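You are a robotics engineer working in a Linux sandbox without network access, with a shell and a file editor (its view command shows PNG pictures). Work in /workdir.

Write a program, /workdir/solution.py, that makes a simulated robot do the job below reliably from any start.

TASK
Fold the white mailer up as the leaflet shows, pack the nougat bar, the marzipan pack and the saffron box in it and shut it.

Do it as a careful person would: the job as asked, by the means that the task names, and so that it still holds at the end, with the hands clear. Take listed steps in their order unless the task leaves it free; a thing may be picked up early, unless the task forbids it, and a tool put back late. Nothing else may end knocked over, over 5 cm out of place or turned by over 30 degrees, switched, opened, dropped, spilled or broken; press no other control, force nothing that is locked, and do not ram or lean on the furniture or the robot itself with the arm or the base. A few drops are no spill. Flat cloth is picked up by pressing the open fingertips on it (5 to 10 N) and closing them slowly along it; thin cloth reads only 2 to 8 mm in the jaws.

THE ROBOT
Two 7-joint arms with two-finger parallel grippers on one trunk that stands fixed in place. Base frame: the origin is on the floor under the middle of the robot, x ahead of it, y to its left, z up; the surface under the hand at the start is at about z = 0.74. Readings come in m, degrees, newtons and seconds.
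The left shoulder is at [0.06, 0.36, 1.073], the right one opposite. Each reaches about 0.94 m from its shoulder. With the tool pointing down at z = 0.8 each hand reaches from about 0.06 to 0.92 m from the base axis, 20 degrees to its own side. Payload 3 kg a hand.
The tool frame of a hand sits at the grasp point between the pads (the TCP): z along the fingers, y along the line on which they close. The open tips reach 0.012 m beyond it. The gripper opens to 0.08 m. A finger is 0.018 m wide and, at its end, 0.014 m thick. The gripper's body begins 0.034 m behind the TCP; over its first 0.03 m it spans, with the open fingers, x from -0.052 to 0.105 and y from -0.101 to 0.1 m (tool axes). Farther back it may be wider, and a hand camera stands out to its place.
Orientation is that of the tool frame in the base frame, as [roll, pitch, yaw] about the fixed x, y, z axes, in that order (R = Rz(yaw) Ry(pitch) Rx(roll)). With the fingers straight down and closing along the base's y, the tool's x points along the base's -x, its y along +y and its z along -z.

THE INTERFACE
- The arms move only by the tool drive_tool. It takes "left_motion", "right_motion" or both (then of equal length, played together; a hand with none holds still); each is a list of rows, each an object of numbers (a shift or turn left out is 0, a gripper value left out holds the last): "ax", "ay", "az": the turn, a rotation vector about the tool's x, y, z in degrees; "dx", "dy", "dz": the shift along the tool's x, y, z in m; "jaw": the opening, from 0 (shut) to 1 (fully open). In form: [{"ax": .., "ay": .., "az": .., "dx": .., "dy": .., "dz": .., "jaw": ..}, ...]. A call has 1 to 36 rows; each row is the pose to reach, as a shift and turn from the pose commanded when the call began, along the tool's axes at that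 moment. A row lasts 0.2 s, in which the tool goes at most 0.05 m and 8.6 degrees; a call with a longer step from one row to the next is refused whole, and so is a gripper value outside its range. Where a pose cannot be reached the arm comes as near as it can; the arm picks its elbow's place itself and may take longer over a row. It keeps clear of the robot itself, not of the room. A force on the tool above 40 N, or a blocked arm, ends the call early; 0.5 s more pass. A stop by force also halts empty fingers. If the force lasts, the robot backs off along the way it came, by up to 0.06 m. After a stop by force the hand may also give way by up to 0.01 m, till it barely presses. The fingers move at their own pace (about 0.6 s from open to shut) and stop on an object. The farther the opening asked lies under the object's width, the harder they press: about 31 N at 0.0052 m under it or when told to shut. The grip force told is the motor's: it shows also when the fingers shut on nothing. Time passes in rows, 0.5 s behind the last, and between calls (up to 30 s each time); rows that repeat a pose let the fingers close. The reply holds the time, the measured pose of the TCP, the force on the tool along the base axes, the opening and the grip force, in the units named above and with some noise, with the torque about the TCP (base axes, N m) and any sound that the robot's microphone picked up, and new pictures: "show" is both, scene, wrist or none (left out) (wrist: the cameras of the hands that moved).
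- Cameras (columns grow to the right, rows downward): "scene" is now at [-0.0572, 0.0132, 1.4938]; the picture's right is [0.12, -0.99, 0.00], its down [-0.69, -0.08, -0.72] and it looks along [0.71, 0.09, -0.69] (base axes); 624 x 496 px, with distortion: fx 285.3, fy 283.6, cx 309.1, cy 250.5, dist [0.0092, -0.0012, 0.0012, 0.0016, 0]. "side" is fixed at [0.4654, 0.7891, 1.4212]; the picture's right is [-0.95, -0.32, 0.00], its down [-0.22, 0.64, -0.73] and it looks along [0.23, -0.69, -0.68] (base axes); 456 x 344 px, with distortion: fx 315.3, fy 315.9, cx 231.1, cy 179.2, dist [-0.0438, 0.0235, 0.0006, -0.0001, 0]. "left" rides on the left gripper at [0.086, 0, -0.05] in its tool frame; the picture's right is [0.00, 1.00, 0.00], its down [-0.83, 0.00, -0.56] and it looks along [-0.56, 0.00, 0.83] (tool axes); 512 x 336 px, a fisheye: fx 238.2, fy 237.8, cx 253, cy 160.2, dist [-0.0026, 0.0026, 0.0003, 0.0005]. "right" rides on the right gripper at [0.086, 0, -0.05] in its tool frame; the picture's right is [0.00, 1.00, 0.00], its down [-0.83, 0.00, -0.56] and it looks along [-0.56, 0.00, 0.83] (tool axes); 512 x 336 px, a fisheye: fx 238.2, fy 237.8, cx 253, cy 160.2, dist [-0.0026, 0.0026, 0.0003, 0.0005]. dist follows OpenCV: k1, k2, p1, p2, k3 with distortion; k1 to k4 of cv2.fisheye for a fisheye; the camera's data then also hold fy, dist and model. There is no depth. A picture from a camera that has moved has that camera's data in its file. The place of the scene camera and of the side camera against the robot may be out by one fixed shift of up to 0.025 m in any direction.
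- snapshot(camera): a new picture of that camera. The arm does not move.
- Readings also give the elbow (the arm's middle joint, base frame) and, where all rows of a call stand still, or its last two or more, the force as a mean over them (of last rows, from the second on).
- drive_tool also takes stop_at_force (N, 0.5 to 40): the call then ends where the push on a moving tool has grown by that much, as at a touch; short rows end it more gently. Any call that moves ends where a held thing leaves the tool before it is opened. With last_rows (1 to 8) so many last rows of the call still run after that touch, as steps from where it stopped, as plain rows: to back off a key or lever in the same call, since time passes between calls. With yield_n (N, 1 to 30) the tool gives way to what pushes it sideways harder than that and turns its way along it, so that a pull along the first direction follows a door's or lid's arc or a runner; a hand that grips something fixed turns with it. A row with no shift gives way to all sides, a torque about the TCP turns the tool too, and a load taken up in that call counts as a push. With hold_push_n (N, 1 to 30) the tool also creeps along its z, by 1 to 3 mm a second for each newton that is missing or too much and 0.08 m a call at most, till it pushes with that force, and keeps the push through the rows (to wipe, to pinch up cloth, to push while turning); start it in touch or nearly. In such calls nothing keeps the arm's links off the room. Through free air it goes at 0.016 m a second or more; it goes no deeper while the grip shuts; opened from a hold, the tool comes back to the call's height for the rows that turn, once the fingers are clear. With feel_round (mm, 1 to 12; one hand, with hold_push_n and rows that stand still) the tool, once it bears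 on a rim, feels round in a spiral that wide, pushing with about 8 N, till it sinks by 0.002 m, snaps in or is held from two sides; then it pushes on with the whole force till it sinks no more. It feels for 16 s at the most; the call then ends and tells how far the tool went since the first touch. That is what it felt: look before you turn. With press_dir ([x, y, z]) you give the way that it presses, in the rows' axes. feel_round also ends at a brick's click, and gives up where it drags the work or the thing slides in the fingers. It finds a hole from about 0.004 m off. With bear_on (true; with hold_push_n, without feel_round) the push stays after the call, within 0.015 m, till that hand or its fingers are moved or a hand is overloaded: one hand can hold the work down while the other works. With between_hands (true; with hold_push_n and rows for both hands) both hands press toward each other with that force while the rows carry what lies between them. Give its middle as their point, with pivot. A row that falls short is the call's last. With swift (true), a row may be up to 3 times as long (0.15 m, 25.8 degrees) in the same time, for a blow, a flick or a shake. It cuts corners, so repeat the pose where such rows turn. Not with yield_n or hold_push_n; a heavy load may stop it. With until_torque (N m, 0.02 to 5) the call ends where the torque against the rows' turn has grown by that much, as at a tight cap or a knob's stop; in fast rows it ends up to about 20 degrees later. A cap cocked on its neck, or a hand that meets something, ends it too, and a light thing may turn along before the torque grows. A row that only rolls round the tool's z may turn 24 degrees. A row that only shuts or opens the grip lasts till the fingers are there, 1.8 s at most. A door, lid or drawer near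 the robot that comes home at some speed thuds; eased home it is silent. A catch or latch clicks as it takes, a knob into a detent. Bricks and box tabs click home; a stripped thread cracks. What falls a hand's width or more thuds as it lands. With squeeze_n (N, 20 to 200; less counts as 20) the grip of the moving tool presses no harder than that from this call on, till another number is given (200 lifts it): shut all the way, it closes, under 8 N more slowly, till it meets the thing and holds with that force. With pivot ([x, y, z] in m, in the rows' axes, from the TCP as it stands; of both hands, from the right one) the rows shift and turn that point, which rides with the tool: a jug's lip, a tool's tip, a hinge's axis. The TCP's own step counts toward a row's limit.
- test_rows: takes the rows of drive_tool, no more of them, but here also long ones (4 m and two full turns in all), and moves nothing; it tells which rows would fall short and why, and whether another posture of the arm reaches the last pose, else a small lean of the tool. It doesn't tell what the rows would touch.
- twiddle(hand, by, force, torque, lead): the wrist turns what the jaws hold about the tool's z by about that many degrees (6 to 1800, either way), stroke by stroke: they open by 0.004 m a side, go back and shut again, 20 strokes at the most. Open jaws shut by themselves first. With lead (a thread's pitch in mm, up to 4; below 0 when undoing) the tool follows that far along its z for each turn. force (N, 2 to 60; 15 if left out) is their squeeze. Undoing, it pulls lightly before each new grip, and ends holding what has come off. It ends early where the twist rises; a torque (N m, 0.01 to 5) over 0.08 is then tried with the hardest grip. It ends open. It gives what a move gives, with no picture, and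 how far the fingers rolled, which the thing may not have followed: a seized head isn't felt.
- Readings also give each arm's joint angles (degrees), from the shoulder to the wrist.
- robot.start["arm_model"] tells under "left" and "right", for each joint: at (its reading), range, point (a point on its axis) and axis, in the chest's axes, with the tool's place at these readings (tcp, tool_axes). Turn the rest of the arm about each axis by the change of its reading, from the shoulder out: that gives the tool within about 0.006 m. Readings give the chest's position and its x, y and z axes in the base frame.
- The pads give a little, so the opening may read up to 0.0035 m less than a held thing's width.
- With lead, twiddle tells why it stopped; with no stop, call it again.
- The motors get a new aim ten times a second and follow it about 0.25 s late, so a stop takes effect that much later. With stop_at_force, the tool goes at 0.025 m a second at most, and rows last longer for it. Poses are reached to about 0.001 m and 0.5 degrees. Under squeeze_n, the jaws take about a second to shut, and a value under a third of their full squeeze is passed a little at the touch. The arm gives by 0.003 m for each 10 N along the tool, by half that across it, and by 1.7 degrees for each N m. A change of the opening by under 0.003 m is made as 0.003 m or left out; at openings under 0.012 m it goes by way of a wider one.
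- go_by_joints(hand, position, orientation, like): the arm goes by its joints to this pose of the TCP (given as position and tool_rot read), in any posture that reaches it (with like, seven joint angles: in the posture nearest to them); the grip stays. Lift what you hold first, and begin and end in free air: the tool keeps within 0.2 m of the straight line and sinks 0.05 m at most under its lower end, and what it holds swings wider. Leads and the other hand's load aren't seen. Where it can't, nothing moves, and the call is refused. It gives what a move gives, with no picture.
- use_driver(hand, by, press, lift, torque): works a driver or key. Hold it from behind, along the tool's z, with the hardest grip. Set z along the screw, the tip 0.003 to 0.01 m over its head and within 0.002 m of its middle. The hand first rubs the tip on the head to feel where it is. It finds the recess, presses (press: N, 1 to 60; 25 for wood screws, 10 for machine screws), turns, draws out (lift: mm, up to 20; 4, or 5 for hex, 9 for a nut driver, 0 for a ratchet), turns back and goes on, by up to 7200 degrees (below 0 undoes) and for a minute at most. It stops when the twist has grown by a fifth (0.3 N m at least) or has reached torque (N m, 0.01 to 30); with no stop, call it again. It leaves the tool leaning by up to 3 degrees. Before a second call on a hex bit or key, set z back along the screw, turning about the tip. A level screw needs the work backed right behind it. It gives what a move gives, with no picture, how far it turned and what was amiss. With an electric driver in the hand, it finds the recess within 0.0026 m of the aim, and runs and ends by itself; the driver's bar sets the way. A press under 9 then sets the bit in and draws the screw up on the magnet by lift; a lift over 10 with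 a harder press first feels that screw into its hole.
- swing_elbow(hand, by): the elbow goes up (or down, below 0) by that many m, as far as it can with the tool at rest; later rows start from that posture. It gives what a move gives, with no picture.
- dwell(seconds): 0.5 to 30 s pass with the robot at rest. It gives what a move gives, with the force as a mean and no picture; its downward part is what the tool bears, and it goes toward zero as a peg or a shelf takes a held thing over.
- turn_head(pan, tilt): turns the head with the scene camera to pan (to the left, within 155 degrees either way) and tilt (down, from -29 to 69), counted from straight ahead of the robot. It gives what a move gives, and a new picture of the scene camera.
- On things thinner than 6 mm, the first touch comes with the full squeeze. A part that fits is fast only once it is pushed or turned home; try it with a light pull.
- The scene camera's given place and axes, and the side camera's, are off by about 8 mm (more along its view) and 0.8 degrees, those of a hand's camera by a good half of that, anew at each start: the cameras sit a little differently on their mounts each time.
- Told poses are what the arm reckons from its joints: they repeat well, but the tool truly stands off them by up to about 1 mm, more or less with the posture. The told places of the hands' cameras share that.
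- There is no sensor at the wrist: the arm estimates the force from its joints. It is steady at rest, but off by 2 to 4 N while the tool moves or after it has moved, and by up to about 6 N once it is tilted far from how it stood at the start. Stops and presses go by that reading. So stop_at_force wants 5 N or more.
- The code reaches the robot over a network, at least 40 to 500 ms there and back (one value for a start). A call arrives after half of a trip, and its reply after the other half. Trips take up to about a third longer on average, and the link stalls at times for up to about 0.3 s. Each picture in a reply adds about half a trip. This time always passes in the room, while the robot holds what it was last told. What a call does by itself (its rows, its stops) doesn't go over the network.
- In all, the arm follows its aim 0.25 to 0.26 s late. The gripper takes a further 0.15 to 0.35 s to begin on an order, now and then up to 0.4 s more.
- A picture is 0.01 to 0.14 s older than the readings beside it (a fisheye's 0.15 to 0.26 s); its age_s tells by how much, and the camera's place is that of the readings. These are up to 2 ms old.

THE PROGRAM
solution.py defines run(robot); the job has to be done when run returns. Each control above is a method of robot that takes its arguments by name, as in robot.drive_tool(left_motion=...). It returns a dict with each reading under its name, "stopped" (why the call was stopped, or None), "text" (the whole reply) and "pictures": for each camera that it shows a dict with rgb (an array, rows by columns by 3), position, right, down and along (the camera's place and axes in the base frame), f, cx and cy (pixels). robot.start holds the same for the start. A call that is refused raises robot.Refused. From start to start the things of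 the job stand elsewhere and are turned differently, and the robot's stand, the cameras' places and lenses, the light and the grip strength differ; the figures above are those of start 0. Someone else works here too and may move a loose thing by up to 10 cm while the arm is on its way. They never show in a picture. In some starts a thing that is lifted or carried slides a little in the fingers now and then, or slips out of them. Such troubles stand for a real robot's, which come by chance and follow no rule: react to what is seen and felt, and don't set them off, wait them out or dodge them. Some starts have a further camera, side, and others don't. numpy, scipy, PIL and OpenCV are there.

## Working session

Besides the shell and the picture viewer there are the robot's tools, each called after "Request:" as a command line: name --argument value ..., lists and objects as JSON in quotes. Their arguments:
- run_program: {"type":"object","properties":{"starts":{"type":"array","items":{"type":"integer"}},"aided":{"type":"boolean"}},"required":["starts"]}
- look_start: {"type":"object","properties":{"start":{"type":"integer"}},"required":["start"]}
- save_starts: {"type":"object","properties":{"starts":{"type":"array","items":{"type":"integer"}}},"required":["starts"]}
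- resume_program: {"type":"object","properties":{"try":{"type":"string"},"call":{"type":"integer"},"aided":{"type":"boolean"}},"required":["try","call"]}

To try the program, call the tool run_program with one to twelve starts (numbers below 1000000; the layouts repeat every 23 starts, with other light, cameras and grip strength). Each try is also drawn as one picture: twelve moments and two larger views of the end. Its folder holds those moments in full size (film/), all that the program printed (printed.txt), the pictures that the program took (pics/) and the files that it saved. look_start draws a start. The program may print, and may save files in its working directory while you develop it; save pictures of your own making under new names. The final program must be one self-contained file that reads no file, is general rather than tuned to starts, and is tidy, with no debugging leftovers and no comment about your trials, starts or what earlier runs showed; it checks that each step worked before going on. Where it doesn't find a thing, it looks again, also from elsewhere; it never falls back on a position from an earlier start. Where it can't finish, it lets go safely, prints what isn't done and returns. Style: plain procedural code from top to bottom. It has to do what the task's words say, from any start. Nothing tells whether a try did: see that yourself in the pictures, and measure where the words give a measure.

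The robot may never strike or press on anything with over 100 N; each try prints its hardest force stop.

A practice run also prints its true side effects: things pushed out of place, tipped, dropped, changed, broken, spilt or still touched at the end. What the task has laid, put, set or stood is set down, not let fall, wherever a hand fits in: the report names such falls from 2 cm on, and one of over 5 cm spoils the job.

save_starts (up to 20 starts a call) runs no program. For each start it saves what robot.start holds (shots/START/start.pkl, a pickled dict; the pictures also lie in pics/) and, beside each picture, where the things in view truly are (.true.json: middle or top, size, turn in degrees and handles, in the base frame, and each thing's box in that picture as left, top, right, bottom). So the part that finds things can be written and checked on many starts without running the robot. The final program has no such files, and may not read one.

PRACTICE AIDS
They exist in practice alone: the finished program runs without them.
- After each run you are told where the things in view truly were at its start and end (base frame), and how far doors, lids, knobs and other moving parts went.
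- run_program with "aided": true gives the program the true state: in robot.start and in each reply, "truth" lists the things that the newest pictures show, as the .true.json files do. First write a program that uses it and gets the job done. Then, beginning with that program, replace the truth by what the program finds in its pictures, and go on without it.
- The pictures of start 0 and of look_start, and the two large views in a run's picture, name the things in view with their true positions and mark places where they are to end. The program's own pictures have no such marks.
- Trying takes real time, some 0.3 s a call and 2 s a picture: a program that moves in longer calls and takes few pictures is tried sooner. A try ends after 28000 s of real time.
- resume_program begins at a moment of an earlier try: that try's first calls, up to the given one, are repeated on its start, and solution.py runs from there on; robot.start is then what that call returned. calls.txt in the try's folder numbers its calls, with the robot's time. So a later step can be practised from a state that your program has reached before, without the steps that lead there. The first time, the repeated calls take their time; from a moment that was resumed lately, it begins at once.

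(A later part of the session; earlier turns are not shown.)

```bash
cd /workdir && cat lib.py job.py dev.py
```

```text
"""Fold the mailer, pack the three goods and shut it. Lengths are in mm, angles in degrees."""
import re
from itertools import product

import numpy as np
import cv2
from scipy import ndimage
from scipy.spatial.transform import Rotation

TABLE = 740.0
TIP = 12.0
X, Y, Z = np.eye(3)
CELL = 5.0
GRID = np.stack(np.broadcast_arrays(*np.mgrid[150:1150:CELL, -750:900:CELL], TABLE), -1)
TRAY = (-0.3, -0.21)
S = {}


class Trouble(Exception):
    """A step did not go as planned."""


# ---------------------------------------------------------------- geometry

def sin(a):
    return np.sin(np.radians(a))


def cos(a):
    return np.cos(np.radians(a))


def shift(x, y=0.0, z=0.0):
    T = np.eye(4)
    T[:3, 3] = x if np.ndim(x) else (x, y, z)
    return T


def turn(axis, angle, about=(0, 0, 0)):
    x, y, z = axis
    K = np.array([[0, -z, y], [z, 0, -x], [-y, x, 0]], float)
    T = np.eye(4)
    T[:3, :3] += sin(angle) * K + (1 - cos(angle)) * K @ K
    T[:3, 3] = about - T[:3, :3] @ about
    return T


def unit(vectors):
    return vectors / np.linalg.norm(vectors, axis=-1, keepdims=True)


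def inv(T):
    return np.linalg.inv(T)


def apply(T, points):
    return np.asarray(points, float) @ T[:3, :3].T + T[:3, 3]


def rotvec(T):
    return Rotation.from_matrix(T[:3, :3]).as_rotvec(degrees=True)


def from_rotvec(vector, place=(0, 0, 0)):
    T = shift(np.array(place, float))
    T[:3, :3] = Rotation.from_rotvec(vector, degrees=True).as_matrix()
    return T


def between(A, B, t):
    D = inv(A) @ B
    return A @ from_rotvec(rotvec(D) * t, D[:3, 3] * t)


def heading(T):
    return np.degrees(np.arctan2(T[1, 0], T[0, 0]))


def level(place, yaw):
    """A frame that lies on the table."""
    return shift(place[0], place[1], TABLE) @ turn(Z, yaw)


def apart(A, B):
    """The greatest distance between the corners of the box's floor at two places."""
    return np.linalg.norm(apply(A - B, [(u, v, 0) for u in (-98, 98) for v in (-56, 56)]), axis=1).max()


def above(pose, height):
    return shift(0, 0, height) @ pose


def tool(place, camera, lean=0.0, toward=0.0, contact=(0, 0, 0)):
    """Pose of the fingertips, pointing down.

    camera is the azimuth of the camera's side; the hand leans toward another azimuth.
    contact is the point of the fingers (tool axes, from the tips) that comes to place.
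    """
    lean_axis = (-sin(toward), cos(toward), 0)
    return (shift(np.array(place, float)) @ turn(lean_axis, lean) @ turn(Z, camera) @ turn(X, 180)
            @ shift(-np.array(contact, float)))


def mirrored(side, pose):
    """A pose that is meant for the box's right side, for that side."""
    return np.diag([side, 1, 1, 1]) @ pose @ np.diag([1, side, 1, 1])


# ---------------------------------------------------------------- the blank
# Flat coordinates: x to the right, y toward the lid, z up, origin under the middle of the floor.
# Each panel: parent, a point of its hinge, the hinge's axis, outline. The floor may rock on its back edge.

CARD = 3.0
PANELS = {
    'floor': (None, (0, 56.5), -X, [(-98.2, -56.5), (98.2, -56.5), (98.2, 56.5), (-98.2, 56.5)]),
    'front': ('floor', (0, -56.5), -X, [(-94.8, -56.5), (-94.8, -123.5), (-10, -123.5), (-7, -116.5), (0, -113.5),
                                        (7, -116.5), (10, -123.5), (94.8, -123.5), (94.8, -56.5)]),
    'back': ('floor', (0, 56.5), X, [(-94.8, 56.5), (94.8, 56.5), (94.8, 123.5), (-94.8, 123.5)]),
    'lid': ('back', (0, 123.5), X, [(-87, 123.5), (87, 123.5), (87, 233), (-87, 233)]),
    'flap': ('lid', (0, 233), X, [(-82.5, 233), (82.5, 233), (82.5, 276), (80, 285), (73.5, 291.5), (64.5, 294),
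                                  (-64.5, 294), (-73.5, 291.5), (-80, 285), (-82.5, 276)]),
}
for side in (-1, 1):
    for name, parent, hinge, outline in (
            ('front ear', 'front', 94.8, [(94.8, -59.5), (94.8, -121), (123, -120), (147, -106), (147, -59.5)]),
            ('back ear', 'back', 94.8, [(94.8, 59.5), (147, 59.5), (147, 106), (123, 120), (94.8, 121)]),
            ('outer', 'floor', 98.2, [(98.2, -58), (165.3, -58), (165.3, 58), (98.2, 58)]),
            ('top', ('outer', side), 165.3, [(165.3, -54), (172, -54), (172, 54), (165.3, 54)]),
            ('inner', ('top', side), 172, [(172, -54), (236, -51), (236, 51), (172, 54)]),
            ('wing', 'lid', 87, [(87, 125), (100, 127), (115, 136), (130, 150), (145, 172), (145, 206), (87, 226)])):
        PANELS[name, side] = (parent, (side * hinge, 0), -side * Y, [(side * x, y) for x, y in outline][::side])
FLAT = dict.fromkeys(PANELS, 0.0)


def crease(name, angle):
    """The motion of a panel that folds by angle, in flat coordinates."""
    _, hinge, axis, _ = PANELS[name]
    return turn(axis, angle, (hinge[0], hinge[1], CARD / 2))


def panel_frames(box, angles):
    frames = {}
    for name, (parent, *_) in PANELS.items():
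        frames[name] = frames.get(parent, box) @ crease(name, angles.get(name, 0))
    return frames


# ---------------------------------------------------------------- moving

HANDS = {-1: 'left', 1: 'right'}
SHOULDERS = {'left': np.array([60, 360, 1073.0]), 'right': np.array([60, -360, 1073.0])}


def measured(hand):
    reply = S['reply']
    T = shift(np.array(reply[hand + '_position']) * 1000)
    T[:3, :3] = Rotation.from_euler('xyz', reply[hand + '_tool_rot'], degrees=True).as_matrix()
    return T @ shift(0, 0, TIP)


def opening(hand):
    return S['reply'][hand + '_grip_width'] * 1000


def row(start, goal, jaw):
    D = shift(0, 0, TIP) @ inv(start) @ goal @ shift(0, 0, -TIP)
    values = dict(zip(('dx', 'dy', 'dz', 'ax', 'ay', 'az'), map(float, np.r_[D[:3, 3] / 1000, rotvec(D)])))
    if jaw is not None:
        values['jaw'] = float(np.clip(jaw / 80, 0, 1))
    return values


def move(paths, jaw=None, step=40.0, twist=8.0, watch=False, **options):
    """Take the fingertips of one or both hands through their poses.

    True if it ended early: at a touch (with stop_at_force) or at the loss of the held thing (with watch).
    """
    paths = {hand: path if isinstance(path, list) else [path] for hand, path in paths.items()}
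    poses = {hand: [S[hand]] for hand in paths}
    for k in range(max(map(len, paths.values()))):
        legs = {hand: (poses[hand][-1], path[min(k, len(path) - 1)]) for hand, path in paths.items()}
        count = int(np.ceil(max(max(np.linalg.norm(B[:3, 3] - A[:3, 3]) / step,
                                    np.linalg.norm(rotvec(inv(A) @ B)) / twist, 0.5) for A, B in legs.values())))
        for hand, (A, B) in legs.items():
            poses[hand] += [between(A, B, (i + 1) / count) for i in range(count)]
    done = 1
    while done < len(poses[hand]):
        part = {hand: poses[hand][done:done + 36] for hand in poses}
        rows = {hand + '_motion': [row(S[hand], T, (jaw or {}).get(hand)) for T in part[hand]] for hand in part}
        reply = S['reply'] = S['robot'].drive_tool(**rows, **options)
        stop = reply['stopped'] or ''
        S['clicks'] += reply['text'].count('click')
        short = [line for line in reply['text'].split('\n') if 'out of reach' in line]
        for name in HANDS.values():
            if name + ' hand' in stop or (name in part and (stop or short)):
                S[name] = measured(name)
            elif name in part:
                S[name] = part[name][-1]
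        if 'left the tool' in stop and not watch:
            done += int(re.search(r'row (\d+)', stop)[1]) - 1
        elif short and any(np.linalg.norm(S[name][:3, 3] - part[name][-1][:3, 3]) > 12 for name in part):
            raise Trouble(short[0])
        elif stop and not ('left the tool' in stop or 'stop_at_force' in options):
            raise Trouble(stop)
        elif stop:
            return True
        else:
            done += 36
    return False


def work(paths, **options):
    """Like move, with the poses in the box's frame."""
    return move({hand: list(S['box'] @ np.reshape(path, (-1, 4, 4))) for hand, path in paths.items()}, **options)


def local(hand):
    """The pose that the hand was sent to, in the box's frame."""
    return inv(S['box']) @ S[hand]


def grip(hand, width, **options):
    move({hand: [S[hand]] * 2}, jaw={hand: width}, **options)


def holds_card(hand):
    return 1.2 < opening(hand) < 6


def back_off(hand, distance):
    move({hand: S[hand] @ shift(0, 0, -distance)})


def let_go(hand, distance):
    grip(hand, 30)
    back_off(hand, distance)


def way_round(hand, start, end):
    """Poses from start to end, turning the way round that keeps the wrist's roll within its range."""
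    shortest = (heading(end) - heading(start) + 180) % 360 - 180
    turned = turn(Z, shortest, start[:3, 3]) @ start
    ways = []
    for angle in (shortest, shortest - np.copysign(360, shortest)):
        way = [between(turned, end, t) for t in np.linspace(0, 1, 25)]
        way = [turn(Z, angle * (t - 1), T[:3, 3]) @ T for t, T in zip(np.linspace(0, 1, 25), way)]
        rolls = np.unwrap(np.r_[S['reply'][hand + '_joint angles'][6], posture(hand, np.array(way))[4]], period=360)
        ways.append((abs(rolls[-1] + 45) + abs(angle) / 50, way[::8]))
    return min(ways, key=lambda option: option[0])[1]


def swing(goals, height=None, **options):
    """Move through free air; at that height, if given."""
    def raised(pose):
        return pose if height is None else above(pose, max(TABLE + height - pose[2, 3], 0))

    move({hand: way_round(hand, raised(S[hand]), raised(goal)) + [goal] for hand, goal in goals.items()}, **options)
    S.update({hand: measured(hand) for hand in goals})


def travel(hand, goal, like=(0, 15, 0, 120, 0, 55, 0)):
    """Go through free air by the joints, ending in a posture like the given one; by default with the elbow up."""
    tcp = goal @ shift(0, 0, -TIP)
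    S['reply'] = S['robot'].go_by_joints(
        hand=hand, position=(tcp[:3, 3] / 1000).tolist(), like=list(map(float, like)),
        orientation=Rotation.from_matrix(tcp[:3, :3]).as_euler('xyz', degrees=True).tolist())
    S[hand] = measured(hand)


def elbow_out(hand):
    joints = np.array(S['reply'][hand + '_joint angles'])
    travel(hand, S[hand], joints + (60 - joints[2]) * np.array([-0.8, 0, 1, 0, -0.8, 0, 0.4]))


def park(hand):
    side = 1 if hand == 'right' else -1
    swing({hand: tool((520, -side * max(400 - side * S['box'][1, 3], 330), TABLE + 280), 180)}, 220)


def bear_on(hand, force):
    """Press straight down from just above, and keep pressing until the hand next moves."""
    move({hand: [S[hand]] * 12}, hold_push_n=force, bear_on=True, press_dir=(-S[hand][2, :3]).tolist())
    S[hand] = measured(hand)


def lift_off(hand, height):
    move({hand: above(S[hand], height)})
    S[hand] = measured(hand)


def legs(a, b, step):
    a, b = np.array(a, float), np.array(b, float)
    count = int(np.abs(b - a).max() // step) + 1
    return [a + (b - a) * (i + 1) / count for i in range(count)]


def route(stages, step):
    """Values that lead from each stage to the next in small steps."""
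    return [values for a, b in zip(stages, stages[1:]) for values in legs(a, b, step)]


# ---------------------------------------------------------------- the job

STEPS = [(survey, 'finding the mailer'), (take_blank, 'raising the front wall'), (fold_front, 'folding the front wall'),
         (fold_back, 'folding the back wall'), (fold_left_ears, 'folding the left ears'),
         (close_left_side, 'rolling in the left wall'), (fold_right_ears, 'folding the right ears'),
         (close_right_side, 'rolling in the right wall'), (pack_goods, 'packing the goods'),
         (fold_wings, 'folding the wings'), (crush_flap, 'folding the flap'), (shut_lid, 'shutting the lid')]


def let_go_safely(hand):
    S[hand] = measured(hand)
    if S['reply'][hand + '_finger_force'] > 8 and opening(hand) > 30:
        set_down(hand)
    elif S[hand][2, 3] < TABLE + 200:
        grip(hand, max(opening(hand), 30))
        back_off(hand, 100)


def setup(robot):
    S.update(robot=robot, reply=robot.start, wood={}, clicks=0)
    S.update({hand: measured(hand) for hand in HANDS.values()})


def run(robot):
    setup(robot)
    for k, (step, _) in enumerate(STEPS):
        try:
            step()
        except (Trouble, robot.Refused) as trouble:
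            print('Stopped: %s. Not done: %s.' % (trouble, ', '.join(words for _, words in STEPS[k:])))
            for hand in HANDS.values():
                try:
                    let_go_safely(hand)
                except (Trouble, robot.Refused) as trouble:
                    print('The %s hand could not be drawn clear: %s.' % (hand, trouble))
            return
    print('The mailer is folded, packed and shut.')

# ---------------------------------------------------------------- development aids
import pickle,builtins,traceback,inspect,time
np.set_printoptions(precision=1,suppress=True,linewidth=200)
CREASES=[n for n in PANELS if n!='floor']
TN={'white mailer':'floor','front wall':'front','back wall':'back','lid':'lid','tuck flap':'flap'}
for sd,w in HANDS.items():
    for a,b in(('front ear','front ear'),('back ear','back ear'),('outer wall','outer'),('wall top','top'),('inner wall','inner'),('lid wing','wing')): TN[w+' '+a]=(b,sd)
MID={'floor':(0,0),'front':(0,-89.8),'back':(0,90.2),'lid':(0,178.4),'flap':(0,263),'front ear':(120,-88.6),'back ear':(120,88.6),'outer':(132,0),'top':(168.9,0),'inner':(205.2,0),'wing':(111.9,178.2)}
def ab(n): return {'front':'FW','back':'BW','lid':'L','flap':'TF','floor':'B'}[n] if isinstance(n,str) else 'lr'[n[1]>0]+''.join(w[0] for w in n[0].split()).upper()
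D=dict(calls=0,things={},tangles={n:0. for n in CREASES},tfloor=None,fresh=[],help=False,verbose=(),n=0)
I=lambda v:np.round(v).astype(int)
def truth(cams=''):
    for c in cams.split(): S['robot'].snapshot(camera=c)
    seen={}
    for t in D['fresh']:
        n=t['name'].replace('white mailer ','')
        if n in TN: seen[TN[n]]=t
        else: D['things'][n]=t
    A=D['tangles']
    for n,t in seen.items():
        if n!='floor': A[n]=t['now']
    ok=lambda n:n=='floor' or (n in seen and ok(PANELS[n][0]))
    F=panel_frames(np.eye(4),A); P=[];Q=[]
    for n,t in seen.items():
        if ok(n):
            m=MID[n] if isinstance(n,str) else (MID[n[0]][0]*n[1],MID[n[0]][1])
            P.append(apply(F[n],(m[0],m[1],1.5))); Q.append(np.array(t['centre'])*1000)
    D['tok']=len(P)>=3
    if len(P)>=3:
        P,Q=np.array(P),np.array(Q); R=Rotation.align_vectors(Q-Q.mean(0),P-P.mean(0))[0].as_matrix()
        T=np.eye(4); T[:3,:3]=R; T[:3,3]=Q.mean(0)-R@P.mean(0); D['tfloor']=T
    D['seen']=seen
    return D['tfloor'],dict(A)
def flat(T): return level(T[:3,3],heading(T))
def log(*a):
    with open('log.txt','a') as f: builtins.print(D['calls'],*a,file=f)
def hands(): return ' '.join('%s%s F%s w%.0f'%(h[0],I((inv(S['box'])@measured(h))[:3,3]),I(S['box'][:3,:3].T@S['reply'][h+'_ft_force']),opening(h)) for h in HANDS.values())
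def st(tag,cams='scene'):
    T,A=truth(cams); E=inv(S['box'])@T
    log(tag,hands(),'box',I(E[:3,3]),I(rotvec(E)),'|',' '.join('%s=%.0f'%(ab(n),A[n]) for n in CREASES if n in D['seen'] and abs(A[n])>1.5 and not (n not in('front','lid','flap',('wing',1),('wing',-1)) and abs(A[n]-90)<3)),
        *['%s%s'%(n[:3],I(p)) for n in GOODS if any(t['name']==n for t in D['fresh']) for p in [apply(inv(flat(T)),np.array(D['things'][n]['centre'])*1000)] if abs(p[0])<90 and abs(p[1])<70 and D.get('goods',tag=='end')])
class Counter:
    def __init__(s,r): s.r=r; s.start=r.start; s.Refused=r.Refused
    def __getattr__(s,n):
        f=getattr(s.r,n)
        def g(*a,**k):
            D['calls']+=1; r=f(*a,**k)
            if n!='snapshot': D['fresh']=[]
            else: D['fresh']+=r.get('truth') or []
            if n!='snapshot':
                who=[f.function for f in inspect.stack(0)[1:8] if f.function not in('move','work','g','both','dmove')]
                S['reply']=r; extra=[l for l in r['text'].split('\n') if l.startswith('heard')]
                with open('moves.txt','a') as o: builtins.print(D['calls'],'/'.join(who[:2]),hands() if 'box' in S else '',*[I(r[h+'_joint angles']) for h in HANDS.values()],r['stopped'] or '',*extra,file=o)
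            return r
        return g
_move=move
def dmove(*a,**k):
    r=_move(*a,**k)
    if any(f.function in D['verbose'] for f in inspect.stack(0)[1:6]): st('  .','scene right')
    return r
move=dmove
_picture=picture
def picture(camera,data=None):
    v=_picture(camera,data); D.setdefault('views',[]).append(dict(camera=camera,data={k:v[k] for k in('position','right','down','along','f','fy','cx','cy','dist','model') if k in v},png=cv2.imencode('.png',v['rgb'])[1],opening=opening(camera) if camera in HANDS.values() else 0)); return v
def dump(tag,**k):
    D['n']+=1; pickle.dump(dict(views=D['views'],wood=S['wood'],mounts=S['mounts'],tfloor=D['tfloor'],tangles=dict(D['tangles']),seen=list(D['seen']),things=dict(D['things']),hands={h:(measured(h),opening(h)) for h in HANDS.values()},**k),open('look_%02d_%s.pkl'%(D['n'],tag),'wb')); D['views']=[]
_look=look
def look(*hs,ranges=None):
    D['views']=[]; box,angles=S['box'],dict(S['angles']); who=[f.function for f in inspect.stack(0)[1:4] if f.function!='locate'][0]
    t=time.process_time(); ok=_look(*hs,ranges=ranges); t=time.process_time()-t
    if not D['fresh']: log('look',who,ok,I((inv(box)@S['box'])[:2,3])); return ok
    T,A=truth('scene'); dump(who,box=box,angles=angles,ranges=ranges); rock=-rotvec(inv(flat(T))@T)[0]; L=flat(T@crease('floor',-max(rock,0))); E=inv(L)@S['box']; P=inv(L)@box
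    fit=sum(a for a,b in S['shown'].values()),sum(b for a,b in S['shown'].values())
    log(who,'ok' if ok else 'FAIL','%d/%d'%fit,'was',I(P[:2,3]),'%.0f'%heading(P),'err',E[:2,3],'%.1f'%heading(E),('tilt %s est %.0f'%(I(rotvec(inv(flat(T))@T)[:2]),S['angles']['floor']) if T[2,2]<0.9998 or abs(S['angles']['floor'])>1.5 else ''),'' if D['tok'] else 'STALE',
        ' '.join('%s=%.0f%s'%(ab(n),A[n],'(%+.0f)'%(S['angles'][n]-A[n]) if abs(S['angles'][n]-A[n])>2.5 else '') for n in CREASES if n in D['seen'] and (abs(S['angles'][n]-A[n])>2.5 or n in (ranges or{}) or (n in('front','lid') and abs(A[n])>2))),'t%.1f'%t if t>3 else '')
    if D['help'] and D['tok'] and (not ok or np.linalg.norm(E[:2,3])>4 or abs(heading(E))>2.5 or any(abs(S['angles'][n]-A[n])>8 for n in ranges or{} if n in D['seen'])):
        log('   HELPED'); S['box']=L; S['angles']=dict(S['angles'])|{'floor':rock*(rock>1.5)}|{n:A[n] for n in D['seen'] if n!='floor' and (angles[n] or n in (ranges or{}))}; return True
    return ok
_find=find_good
def find_good(view,name,near,reach):
    T=_find(view,name,near,reach)
    if D['fresh']:
        truth(); t=D['things'].get(name); D['views']=D['views'][-1:]; dump(name[:4],name=name,near=near,reach=reach)
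        if t: G=level(np.array(t['centre'])*1000,t['yaw']); log('good',name,'%.2f'%S['score'],I(np.array(t['centre'])*1000),None if T is None else ((inv(G)@T)[:2,3],round((heading(T)-t['yaw']+90)%180-90)))
    return T
_slide=slide
def slide(hand,goal): log('slide',I(goal[:2,3]),round(heading(goal))); _slide(hand,goal)
_plan=plan_scoop
def plan_scoop(): r=_plan(); log('plan',*r[:3],-r[3][:3,2]); return r
_map=map_table
def map_table(views):
    _map(views)
    if D['fresh']:
        T,A=truth(); dump('survey',box=S['box']); E=inv(flat(T))@S['box']; log('survey',I(T[:2,3]),round(heading(T)),'err',E[:2,3],'%.1f'%heading(E),*[np.r_[M[:3,3],rotvec(M)] for M in S['mounts'].values()])
def mark(name): pickle.dump(dict(S={k:v for k,v in S.items() if k not in('robot','reply')},D={k:v for k,v in D.items() if k in('calls','things','tangles','tfloor','n')}),open('mark_%s.pkl'%name,'wb'))
def play(robot,first=None,last=None,**options):
    D.update(options); ST=[f for f,_ in STEPS]; names=[f.__name__ for f in ST]
    if first:
        import zlib; M=pickle.loads(zlib.decompress(SAVED)); S['clicks']=0; S.update(M['S']); D.update(M['D']); S.update(robot=Counter(robot),reply=robot.start)
    else: setup(Counter(robot))
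    try:
        for f in ST[names.index(first) if first else 0:names.index(last)+1 if last else None]:
            if f is not ST[0]: mark(f.__name__)
            f()
        log('END')
    except (Trouble,robot.Refused) as e: log('TROUBLE in',f.__name__,str(e)[:300])
    except Exception: log('BUG',traceback.format_exc()[-900:])
    if robot.start.get('truth'): st('end','scene left right')
```

```bash
cd /workdir && cat see.py plan.py
```

```text
# ---------------------------------------------------------------- pictures

def picture(camera, data=None):
    """A hand camera's pose, lens and colours. tint holds log(R/G) and log(G/B), counted from the table's wood."""
    data = data or S['robot'].snapshot(camera=camera)['pictures'][camera]
    pose = shift(np.array(data['position']) * 1000)
    pose[:3, :3] = np.array([data['right'], data['down'], data['along']]).T
    logs = np.log(cv2.GaussianBlur(data['rgb'].astype(np.float32), (0, 0), 0.8) + 6)
    rows, columns = np.indices(logs.shape[:2])
    across, down = np.abs(columns - data['cx']), rows - data['cy']
    own_hand = (down > 125 - across ** 2 / 1100) | (down > 52) & (across < 60 + opening(camera) * 1.2 + (down - 52) * 0.6)
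    logs[own_hand | (np.hypot(across, down) > 245)] = np.nan
    view = dict(data, camera=camera, pose=pose, tint=logs[..., :2] - logs[..., 1:],
                other_hand=measured('left' if camera == 'right' else 'right'))
    if camera not in S['wood']:
        tints = sample(view, 'tint', GRID[50:140, 70:270]).reshape(-1, 2)
        S['wood'][camera] = np.median(tints[np.abs(tints.sum(1) - 0.75) < 0.25], axis=0)
    view['tint'] -= S['wood'][camera]
    view['card'] = np.clip(-view['tint'].sum(2) / 0.5, -0.1, 1)
    return view


def lens_pose(view, mounts=None):
    return view['pose'] @ (mounts or S['mounts']).get(view['camera'], np.eye(4))


def project(view, points, mounts=None):
    x, y, z = np.moveaxis(apply(inv(lens_pose(view, mounts)), points), -1, 0)
    k, off = view['dist'], np.hypot(x, y) + 1e-9
    r = np.arctan2(off, z)
    r = r * (1 + k[0] * r ** 2 + k[1] * r ** 4 + k[2] * r ** 6 + k[3] * r ** 8)
    return np.stack([view['cx'] + view['f'] * r * x / off, view['cy'] + view['fy'] * r * y / off], -1)


def lookup(image, pixels):
    if image.ndim == 3:
        return np.stack([lookup(image[..., k], pixels) for k in range(image.shape[2])], -1)
    return ndimage.map_coordinates(image, [pixels[..., 1], pixels[..., 0]], order=1, cval=np.nan)


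def sample(view, layer, points):
    return lookup(view[layer], project(view, points))


def colour_seen(views, points, tint, within):
    """In how many of the views the points have that colour."""
    return sum(np.linalg.norm(sample(view, 'tint', points) - tint, axis=-1) < within for view in views)


def best_match(evidence, outlines, yaws, cell, rim):
    """Score, cell and yaw at which the outlines best cover high evidence and are ringed by low."""
    half = int((np.linalg.norm(np.vstack(outlines), axis=1).max() + rim) / cell) + 2
    best = (-np.inf,)
    for yaw in yaws:
        inside = np.zeros((2 * half + 1,) * 2, np.uint8)
        for outline in outlines:
            corners = np.array(outline) @ turn(Z, yaw)[:2, :2].T / cell + half
            cv2.fillPoly(inside, [np.round(corners[:, ::-1] * 16).astype(np.int32)], 1, shift=4)
        ring = (cv2.distanceTransform(1 - inside, cv2.DIST_L2, 3) * cell <= rim) & (inside == 0)
        scores = cv2.filter2D(evidence.astype(np.float32), -1, inside / inside.sum() - ring / ring.sum(),
                              borderType=cv2.BORDER_CONSTANT)
        index = np.unravel_index(scores.argmax(), scores.shape)
        best = max(best, (scores[index], index, yaw))
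    return best


# ---------------------------------------------------------------- finding the mailer

def panel_map():
    """The number of the panel at each mm of the flat blank, from (-300, -300) on."""
    labels = np.full((600, 600), -1, np.int16)
    for k, panel in enumerate(PANELS.values()):
        cv2.fillPoly(labels, [np.round((np.array(panel[3])[:, ::-1] + 300) * 16).astype(np.int32)], k, shift=4)
    return labels


def edge_table():
    """Points along all outlines: panel number, place, outward direction, and whether the edge is a cut."""
    table = []
    for k, (name, (_, _, _, outline)) in enumerate(PANELS.items()):
        hinges = [PANELS[other] for other in PANELS if name in (other, PANELS[other][0])]
        corners = np.array(outline, float)
        for a, b in zip(corners, np.roll(corners, -1, 0)):
            length = np.linalg.norm(b - a)
            out = np.array([b[1] - a[1], a[0] - b[0]]) / length
            cut = not any(abs(out @ axis[:2]) < 1e-6 and abs(out @ (a - hinge)) < 0.1 for _, hinge, axis, _ in hinges)
            table += [(k, *(a + (b - a) * t / length), *out, cut) for t in np.arange(4, length - 3, 6)]
    table = np.array(table)
    return table[:, 0].astype(int), table[:, 1:3], table[:, 3:5], table[:, 5] > 0


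GLARE = 0.4  # pixels by which bright card spreads in a picture
FOLD_BULGE = 0.8
FIRM = (0, 90)  # a crease that is set to just one of these angles is taken as known
PANEL_MAP = panel_map()
EDGE_PANEL, EDGE_PLACE, EDGE_OUT, EDGE_CUT = edge_table()


def stacked_frames(box, angles):
    return np.array(list(panel_frames(box, angles).values()))


def on_edges(frames, chosen, face, out=0.0):
    """Where the chosen edge points are, on the given faces and so far outside their outlines."""
    flat = np.c_[EDGE_PLACE[chosen] + out * EDGE_OUT[chosen], face, np.ones(len(chosen))]
    return np.einsum('nij,nj->ni', frames[EDGE_PANEL[chosen], :3], flat)


def meets_card(frames, eye, points, reach):
    """Whether the rays from the eye through the points meet a panel, within reach times their length."""
    met = np.zeros(len(points), bool)
    for k, back in enumerate(inv(frames)):
        start = apply(back, eye)
        rays = apply(back, points) - start
        t = (CARD / 2 - start[2]) / (rays[:, 2] + 1e-9)
        i, j = np.clip(start[:2] + t[:, None] * rays[:, :2] + 300.5, 0, 599).astype(int).T
        met |= (PANEL_MAP[i, j] == k) & (t > 0) & (t < reach)
    return met


HAND_BALLS = np.array([(0, -25, -25, 25), (0, 25, -25, 25), (0, -68, -75, 45), (0, 0, -75, 50), (0, 68, -75, 45),
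                       (85, 0, -65, 35), (0, 0, -150, 60), (0, 0, -230, 65)])


def meets_hand(pose, eye, points):
    """Whether the rays from the eye through the points meet the hand that is at this pose."""
    balls = apply(pose, HAND_BALLS[:, :3]) - eye
    along = np.maximum(unit(points - eye) @ balls.T, 0)
    return ((balls ** 2).sum(1) - along ** 2 < HAND_BALLS[:, 3] ** 2).any(1)


def on_table(layer, eye, points):
    """A map's values where the rays from the eye through the points meet the table."""
    drop = np.maximum(eye[2] - points[..., 2:], 1)
    ground = eye + (points - eye) * (eye[2] - TABLE) / drop
    return lookup(S[layer], (ground - GRID[0, 0])[..., 1::-1] / CELL)


def visible_edges(view, frames):
    """The edge points at which this view should show card against wood or against a brown cut face."""
    eye = lens_pose(view)[:3, 3]
    chosen = np.arange(len(EDGE_PANEL))
    sight = (inv(frames) @ np.r_[eye, 1])[EDGE_PANEL, :3] - np.c_[EDGE_PLACE, np.full(len(chosen), CARD / 2)]
    face = CARD * np.where(EDGE_CUT, sight[:, 2] > 0, 0.5)
    places = [on_edges(frames, chosen, face, out) for out in (-3, 0, 3)]
    pixels = [project(view, points) for points in places]
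    cut_width = EDGE_CUT * (sight[:, :2] * EDGE_OUT).sum(1) / (sight ** 2).sum(1) * CARD * view['f']
    good = ((np.linalg.norm(pixels[1] - pixels[0], axis=1) > 0.6) & np.isfinite(lookup(view['card'], pixels[1]))
            & (np.abs(sight[:, 2]) > 0.15 * np.linalg.norm(sight, axis=1)) & ~meets_hand(view['other_hand'], eye, places[1])
            & ~meets_card(frames, eye, places[0], 0.995) & ~meets_card(frames, eye, places[2], 0.995)
            & ((cut_width > 2) | ~meets_card(frames, eye, places[2], np.inf) & (on_table('to_bare', eye, places[2]) > 0)))
    return chosen[good], face[good]


def edge_steps(view, frames, span):
    """Near each visible edge point, where the card ends in the picture and how clearly."""
    chosen, face = visible_edges(view, frames)
    points = on_edges(frames, chosen, face)
    outward = on_edges(frames, chosen, face, 1) - points
    along = np.cross(outward, frames[EDGE_PANEL[chosen], :3, 2])
    pixels = project(view, points)
    normal = (project(view, points + along) - pixels)[:, ::-1] * (1, -1)
    normal *= (np.sign((normal * (project(view, points + outward) - pixels)).sum(1)) / np.linalg.norm(normal, axis=1))[:, None]
    offsets = np.arange(-span - 2, span + 2.1, 0.5)
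    profile = lookup(view['card'], pixels[:, None] + offsets[:, None] * normal[:, None])
    drop = np.nan_to_num(sum(profile[:, k:k - 8] - profile[:, 8 - k:len(offsets) - k] for k in (0, 1, 2)) / 3)
    peak = (drop * (1 - 0.4 * (offsets[4:-4] / span) ** 2)).argmax(1)
    weights = np.maximum(drop - 0.6 * drop[np.arange(len(peak)), peak, None], 0)
    weights *= np.abs(np.arange(drop.shape[1]) - peak[:, None]) <= 4
    found = (weights @ offsets[4:-4]) / (weights.sum(1) + 1e-9)
    found -= GLARE + ~EDGE_CUT[chosen] * FOLD_BULGE * view['f'] / np.linalg.norm(points - lens_pose(view)[:3, 3], axis=1)
    return chosen, face, normal, pixels + found[:, None] * normal, drop[np.arange(len(peak)), peak] > 0.14


def fit_mailer(views, calibrate=False):
    """Fit the box's pose and its creases (and the cameras' mounts) to the edges. Gives the share that fits."""
    box, angles = S['box'], dict(S['angles'])
    spread = [30, 30, 0.3, 0.3, 0.3, 15] + [0.01 if calibrate else 1.2 if angles[name] in FIRM else 6 for name in PANELS]
    spread = np.array(spread + [5, 5, 5, 0.6, 0.6, 0.6] * 2 * calibrate)

    def model(values):
        mounts = {hand: from_rotvec(v[3:], v[:3]) for hand, v in zip(HANDS.values(), values[6 + len(PANELS):].reshape(-1, 6))}
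        return (box @ from_rotvec(values[3:6], values[:3]),
                {name: angles[name] + change for name, change in zip(PANELS, values[6:])}, mounts or S['mounts'])

    def misses(values):
        pose, folds, mounts = model(values)
        frames = stacked_frames(pose, folds)
        return np.concatenate([((project(view, on_edges(frames, chosen, face), mounts) - found) * normal).sum(1)
                               for view, (chosen, face, normal, found, _) in zip(views, steps)])

    values = np.zeros(len(spread))
    for span in (14, 10, 7, 5, 4, 3, 3):
        frames = stacked_frames(S['box'], S['angles'])
        steps = [edge_steps(view, frames, span) for view in views]
        clear = np.concatenate([step[4] for step in steps])
        miss = misses(values)
        slopes = np.array([(misses(values + 0.01 * nudge) - miss) / 0.01 for nudge in np.eye(len(values))]).T
        change = np.zeros(len(values))
        for _ in range(6):
            weights = 0.2 * clear / (1 + ((miss + slopes @ change) / (span / 4)) ** 2) ** 2
            stiffness = slopes.T * weights @ slopes + np.diag(spread ** -2.0)
            change = -np.linalg.solve(stiffness, slopes.T @ (weights * miss) + values / spread ** 2)
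        values += change
        S['box'], S['angles'], S['mounts'] = model(values)
    fits = clear & (np.abs(misses(values)) < 2)
    panels = EDGE_PANEL[np.concatenate([step[0] for step in steps])]
    S['shown'] = {name: (fits[panels == k].sum(), (panels == k).sum()) for k, name in enumerate(PANELS)}
    S['doubt'] = np.sqrt(np.diag(inv(stiffness)))
    return fits.sum() / max(len(fits), 60)


def find_flat_blank(views):
    wood = colour_seen(views, GRID, (0, 0), 0.11) > 0
    evidence = np.where(wood, -1, colour_seen(views, GRID, (-0.2, -0.33), 0.13) > 0)
    score, index, yaw = best_match(evidence, [panel[3] for panel in PANELS.values()], range(-180, 180, 3), CELL, 25)
    S['box'] = level(GRID[index], yaw)
    return score


def contrast(view, frames, gap, changes=np.eye(4)[None]):
    """For each change of place, how much more like card it looks just inside the edges than just outside."""
    chosen, face = visible_edges(view, frames)
    keep = slice(None, None, 1 + len(changes) * len(chosen) // 600000)
    inside, outside = [sample(view, 'card', (on_edges(frames, chosen[keep], face[keep], out) @ changes[:, :3, :3].swapaxes(1, 2)
                                             + changes[:, None, :3, 3])) for out in (-gap, gap)]
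    return np.nan_to_num(np.minimum(inside - outside, 0.45) - 0.15 - 3 * np.maximum(0.25 - inside, 0)).sum(1) * keep.step


def search_place(views, reach, turns):
    """Move the model to the best place within reach."""
    steps = np.arange(-reach, reach + 1, 10 if reach > 50 else 4)
    changes = S['box'] @ np.array([shift(u, v) @ turn(Z, yaw) for u in steps for v in steps
                                   for yaw in range(-turns, turns + 1, 3)]) @ inv(S['box'])
    frames = stacked_frames(S['box'], S['angles'])
    scores = sum(contrast(view, frames, steps[1] - steps[0], changes) for view in views)
    offsets = np.linalg.norm(changes[:, :3] @ S['box'][:, 3] - S['box'][:3, 3], axis=1)
    S['box'] = changes[np.argmax(scores * (1 - 0.2 * offsets / reach))] @ S['box']


def search_crease(views, name, low, high):
    angles = np.arange(low + 0.5, high + 1, 3)
    scores = [sum(contrast(view, stacked_frames(S['box'], S['angles'] | {name: angle}), 4)[0] for view in views)
              for angle in angles]
    S['angles'][name] = float(angles[np.argmax(scores - np.abs(angles - S['angles'][name]) / 30)])


def look(*hands, ranges=None):
    """Update the model from the hands' cameras; ranges gives the creases whose angles are in doubt."""
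    views = [picture(hand) for hand in hands]
    box, angles, ranges = S['box'], S['angles'], ranges or {}
    held = any(1.2 < opening(hand) < 12 for hand in HANDS.values())
    best = (0.5, box, angles)
    for reach, turns, handicap in ((4, 0, 0), (24, 6, 0.05), (120, 30, 0.15))[:3 - held]:
        S['box'], S['angles'] = box, dict(angles)
        search_place(views, reach, turns)
        if ranges:
            fit_mailer(views)
            S['angles'] = angles | {name: S['angles'][name] for name in angles if name in ranges or name == 'floor'}
        for name, (low, high) in ranges.items():
            search_crease(views, name, low, high)
        share = fit_mailer(views) - handicap
        if share > best[0]:
            firm = {name: angle for name, angle in angles.items() if angle in FIRM and name not in ranges}
            best = (share, level(S['box'][:2, 3], heading(S['box'])), S['angles'] | firm)
        if share > 0.78:
            break
    share, S['box'], S['angles'] = best
    return share > 0.5

# ---------------------------------------------------------------- room to work

def distance_map(blocked):
    """Distance from each cell to the blocked ones; below 0 inside them."""
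    return CELL * (ndimage.distance_transform_edt(~blocked) - ndimage.distance_transform_edt(blocked))


def largest(mask):
    labels, _ = ndimage.label(ndimage.binary_opening(mask, iterations=2))
    return labels == np.bincount(labels[labels > 0], minlength=2)[1:].argmax() + 1


def map_table(views):
    """Sort the table into free wood, the low tray, and everything else, which counts as tall."""
    i, j = np.moveaxis(np.clip(apply(inv(S['box']), GRID)[..., :2] + 300, 0, 599).astype(int), -1, 0)
    blank = ndimage.binary_dilation(PANEL_MAP[i, j] >= 0, iterations=3)
    votes = colour_seen(views, GRID, (0, 0), 0.11)
    sure = largest((votes > 0.7 * colour_seen(views, GRID, (0, 0), np.inf)) | blank)
    rows, columns = [np.flatnonzero(count > 0.35 * count.max()) for count in (sure.sum(1), sure.sum(0))]
    wood = (votes > 0) & largest((votes > 0) | blank)
    top = np.zeros_like(wood)
    top[rows[0]:, columns[0]:columns[-1] + 1] = True
    green = top & ~wood & (colour_seen(views, GRID, TRAY, 0.07) > 0)
    tray = np.zeros(wood.shape, np.uint8)
    patch = np.argwhere(largest(ndimage.binary_closing(green, iterations=3)))
    if len(patch):
        cv2.fillConvexPoly(tray, cv2.boxPoints(cv2.minAreaRect(patch[:, ::-1])).round().astype(np.int32), 1)
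    other = top & ~wood & ~blank & ~ndimage.binary_dilation(tray, iterations=3)
    tall = ndimage.binary_opening(other, iterations=3)
    S['to_tall'], S['to_any'], S['to_edge'] = distance_map(tall), distance_map(tall | (tray > 0)), distance_map(~top)
    S['to_bare'], S['tray'] = np.minimum(S['to_any'], S['to_edge']), GRID[tray > 0]


def least(name, places, points):
    """For each place of the box, the least value of a distance map under its points."""
    points = np.unique(np.round(np.reshape(points, (-1, 3))[:, :2] / 8) * 8, axis=0)
    cells = (places[:, :2, :2] @ points.T + places[:, :2, 3:] - GRID[0, 0, :2, None]) / CELL + 0.5
    i, j = [np.clip(cells[:, k].astype(int), 0, GRID.shape[k] - 1) for k in (0, 1)]
    return S[name][i, j].min(1, initial=999)


def lack(value, wanted, scale):
    return (np.maximum(wanted - value, 0) / scale) ** 2


def posture(hand, poses):
    """With the elbow up: points along the arm, the wrist's distance from the shoulder, and its three joints."""
    shoulder, axis = SHOULDERS[hand], poses[..., :3, 2]
    hub = poses[..., :3, 3] - 222 * axis
    wrist = hub
    for _ in range(4):
        span = np.linalg.norm(wrist - shoulder, axis=-1, keepdims=True)
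        line = (wrist - shoulder) / span
        across = unit(np.cross(Z, line))
        droop = np.degrees(np.arccos(np.clip((span ** 2 + 392.8 ** 2 - 326.6 ** 2) / (2 * span * 392.8), -1, 1))) + 12.1
        forearm = cos(droop) * line + sin(droop) * np.cross(across, line)
        hinge = unit(np.cross(forearm, axis))
        wrist = hub - 88 * np.cross(axis, hinge)
    twist = np.arctan2((np.cross(across, hinge) * forearm).sum(-1), (across * hinge).sum(-1))
    roll = np.arctan2((poses[..., :3, 0] * hinge).sum(-1), (poses[..., :3, 1] * hinge).sum(-1))
    bend = np.arccos((forearm * axis).sum(-1))
    roll = np.degrees(roll) * -np.sign(shoulder[1])
    points = np.stack([wrist, hub, hub + 100 * axis] + [wrist - back * forearm for back in (70, 140, 210)], -2)
    return points, span[..., 0], np.degrees(twist), np.degrees(bend), (roll + 225) % 360 - 225


def strain(hand, poses):
    """0 for poses that the arm reaches at ease; about 1 where it gets tight."""
    points, span, twist, bend, roll = posture(hand, poses)
    wrist = points[..., 0, :]
    far_shoulder = np.linalg.norm(wrist - SHOULDERS[hand] * (1, -1, 1), axis=-1)
    return (lack(-span, -670, 35) + lack(-span, -700, 3) + lack(span, 350, 30) + lack(-np.abs(twist), -95, 20) + lack(bend, 25, 10)
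            + lack(-bend, -150, 15) + lack(-np.abs(roll + 45), -145, 20) + lack(wrist[..., 0], 250, 30)
            + lack(far_shoulder, 320, 30))


def arm_gaps(places, scene):
    """For each place of the box, how near the arms come to each other."""
    left, right = [posture(hand, places[:, None] @ np.array(scene[hand]))[0] for hand in HANDS.values()]
    return np.linalg.norm(left[:, :, None, :, None] - right[:, None, :, None], axis=-1).min((1, 2, 3, 4))


HAND_POINTS = np.array([(0, y, 0) for y in (-40, 0, 40)] + [(105, 0, -46), (105, 0, -85)]
                       + [(x, y, z) for x in (-31, 31) for y in (-100, -50, 0, 50, 100) for z in (-46, -112)]
                       + [(60 * cos(a), 60 * sin(a), z) for a in range(0, 360, 45) for z in (-170, -260)])


def shape(angles, pose=np.eye(4)):
    chosen = np.arange(len(EDGE_PANEL))
    return on_edges(stacked_frames(pose, angles), chosen, np.full(len(chosen), CARD / 2))


def trouble_at(places, scenes, card, resting, proven=None):
    """How bad each place of the box is for the card's points and the hands' poses; resting points need the table.

    A scene holds poses that the hands take at the same time. Only the strain beyond that at a proven place counts.
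    """
    points = np.vstack([card] + [apply(T, HAND_POINTS) for scene in scenes for poses in scene.values() for T in poses])
    low = least('to_any', places, points[points[:, 2] < 34])
    high = np.min([least('to_tall', places, points[(points[:, 2] > z) & (points[:, 2] < z + 100)]) + 0.2 * max(z, 0)
                   for z in (-10, 90, 190)], axis=0)
    cost = (lack(low, 25, 15) + lack(low, 10, 3) + lack(high, 40, 20) + lack(high, 15, 4)
            + lack(least('to_edge', places, [(u, v, 0) for u, v in resting]), 20, 8))
    for scene in scenes:
        for hand, poses in scene.items():
            borne = 0 if proven is None else strain(hand, proven @ np.array(poses))
            cost += np.maximum(strain(hand, places[:, None] @ np.array(poses)) - borne, 0).max(1)
        if len(scene) == 2:
            gaps = arm_gaps(places, scene)
            cost += lack(gaps, 175, 20) + lack(gaps, 150, 4)
    return cost


def best_place(liked, yaws, *needs, reach=180):
    """The place nearest to the liked one (x, y, yaw) that meets the needs."""
    steps = np.arange(-reach, reach + 1, 12)
    changes = np.array([(x, y, yaw - liked[2]) for x in steps for y in steps for yaw in yaws])
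    places = np.array([level((0, 0), yaw) for yaw in yaws] * len(steps) ** 2)
    places[:, :2, 3] = changes[:, :2] + liked[:2]
    proven = level(liked, liked[2]) if len(yaws) > 1 else None
    cost = np.concatenate([trouble_at(part, *needs, proven) for part in np.array_split(places, len(yaws))])
    return places[np.argmin(cost + ((changes / (90, 120, 30)) ** 2).sum(1))]
```

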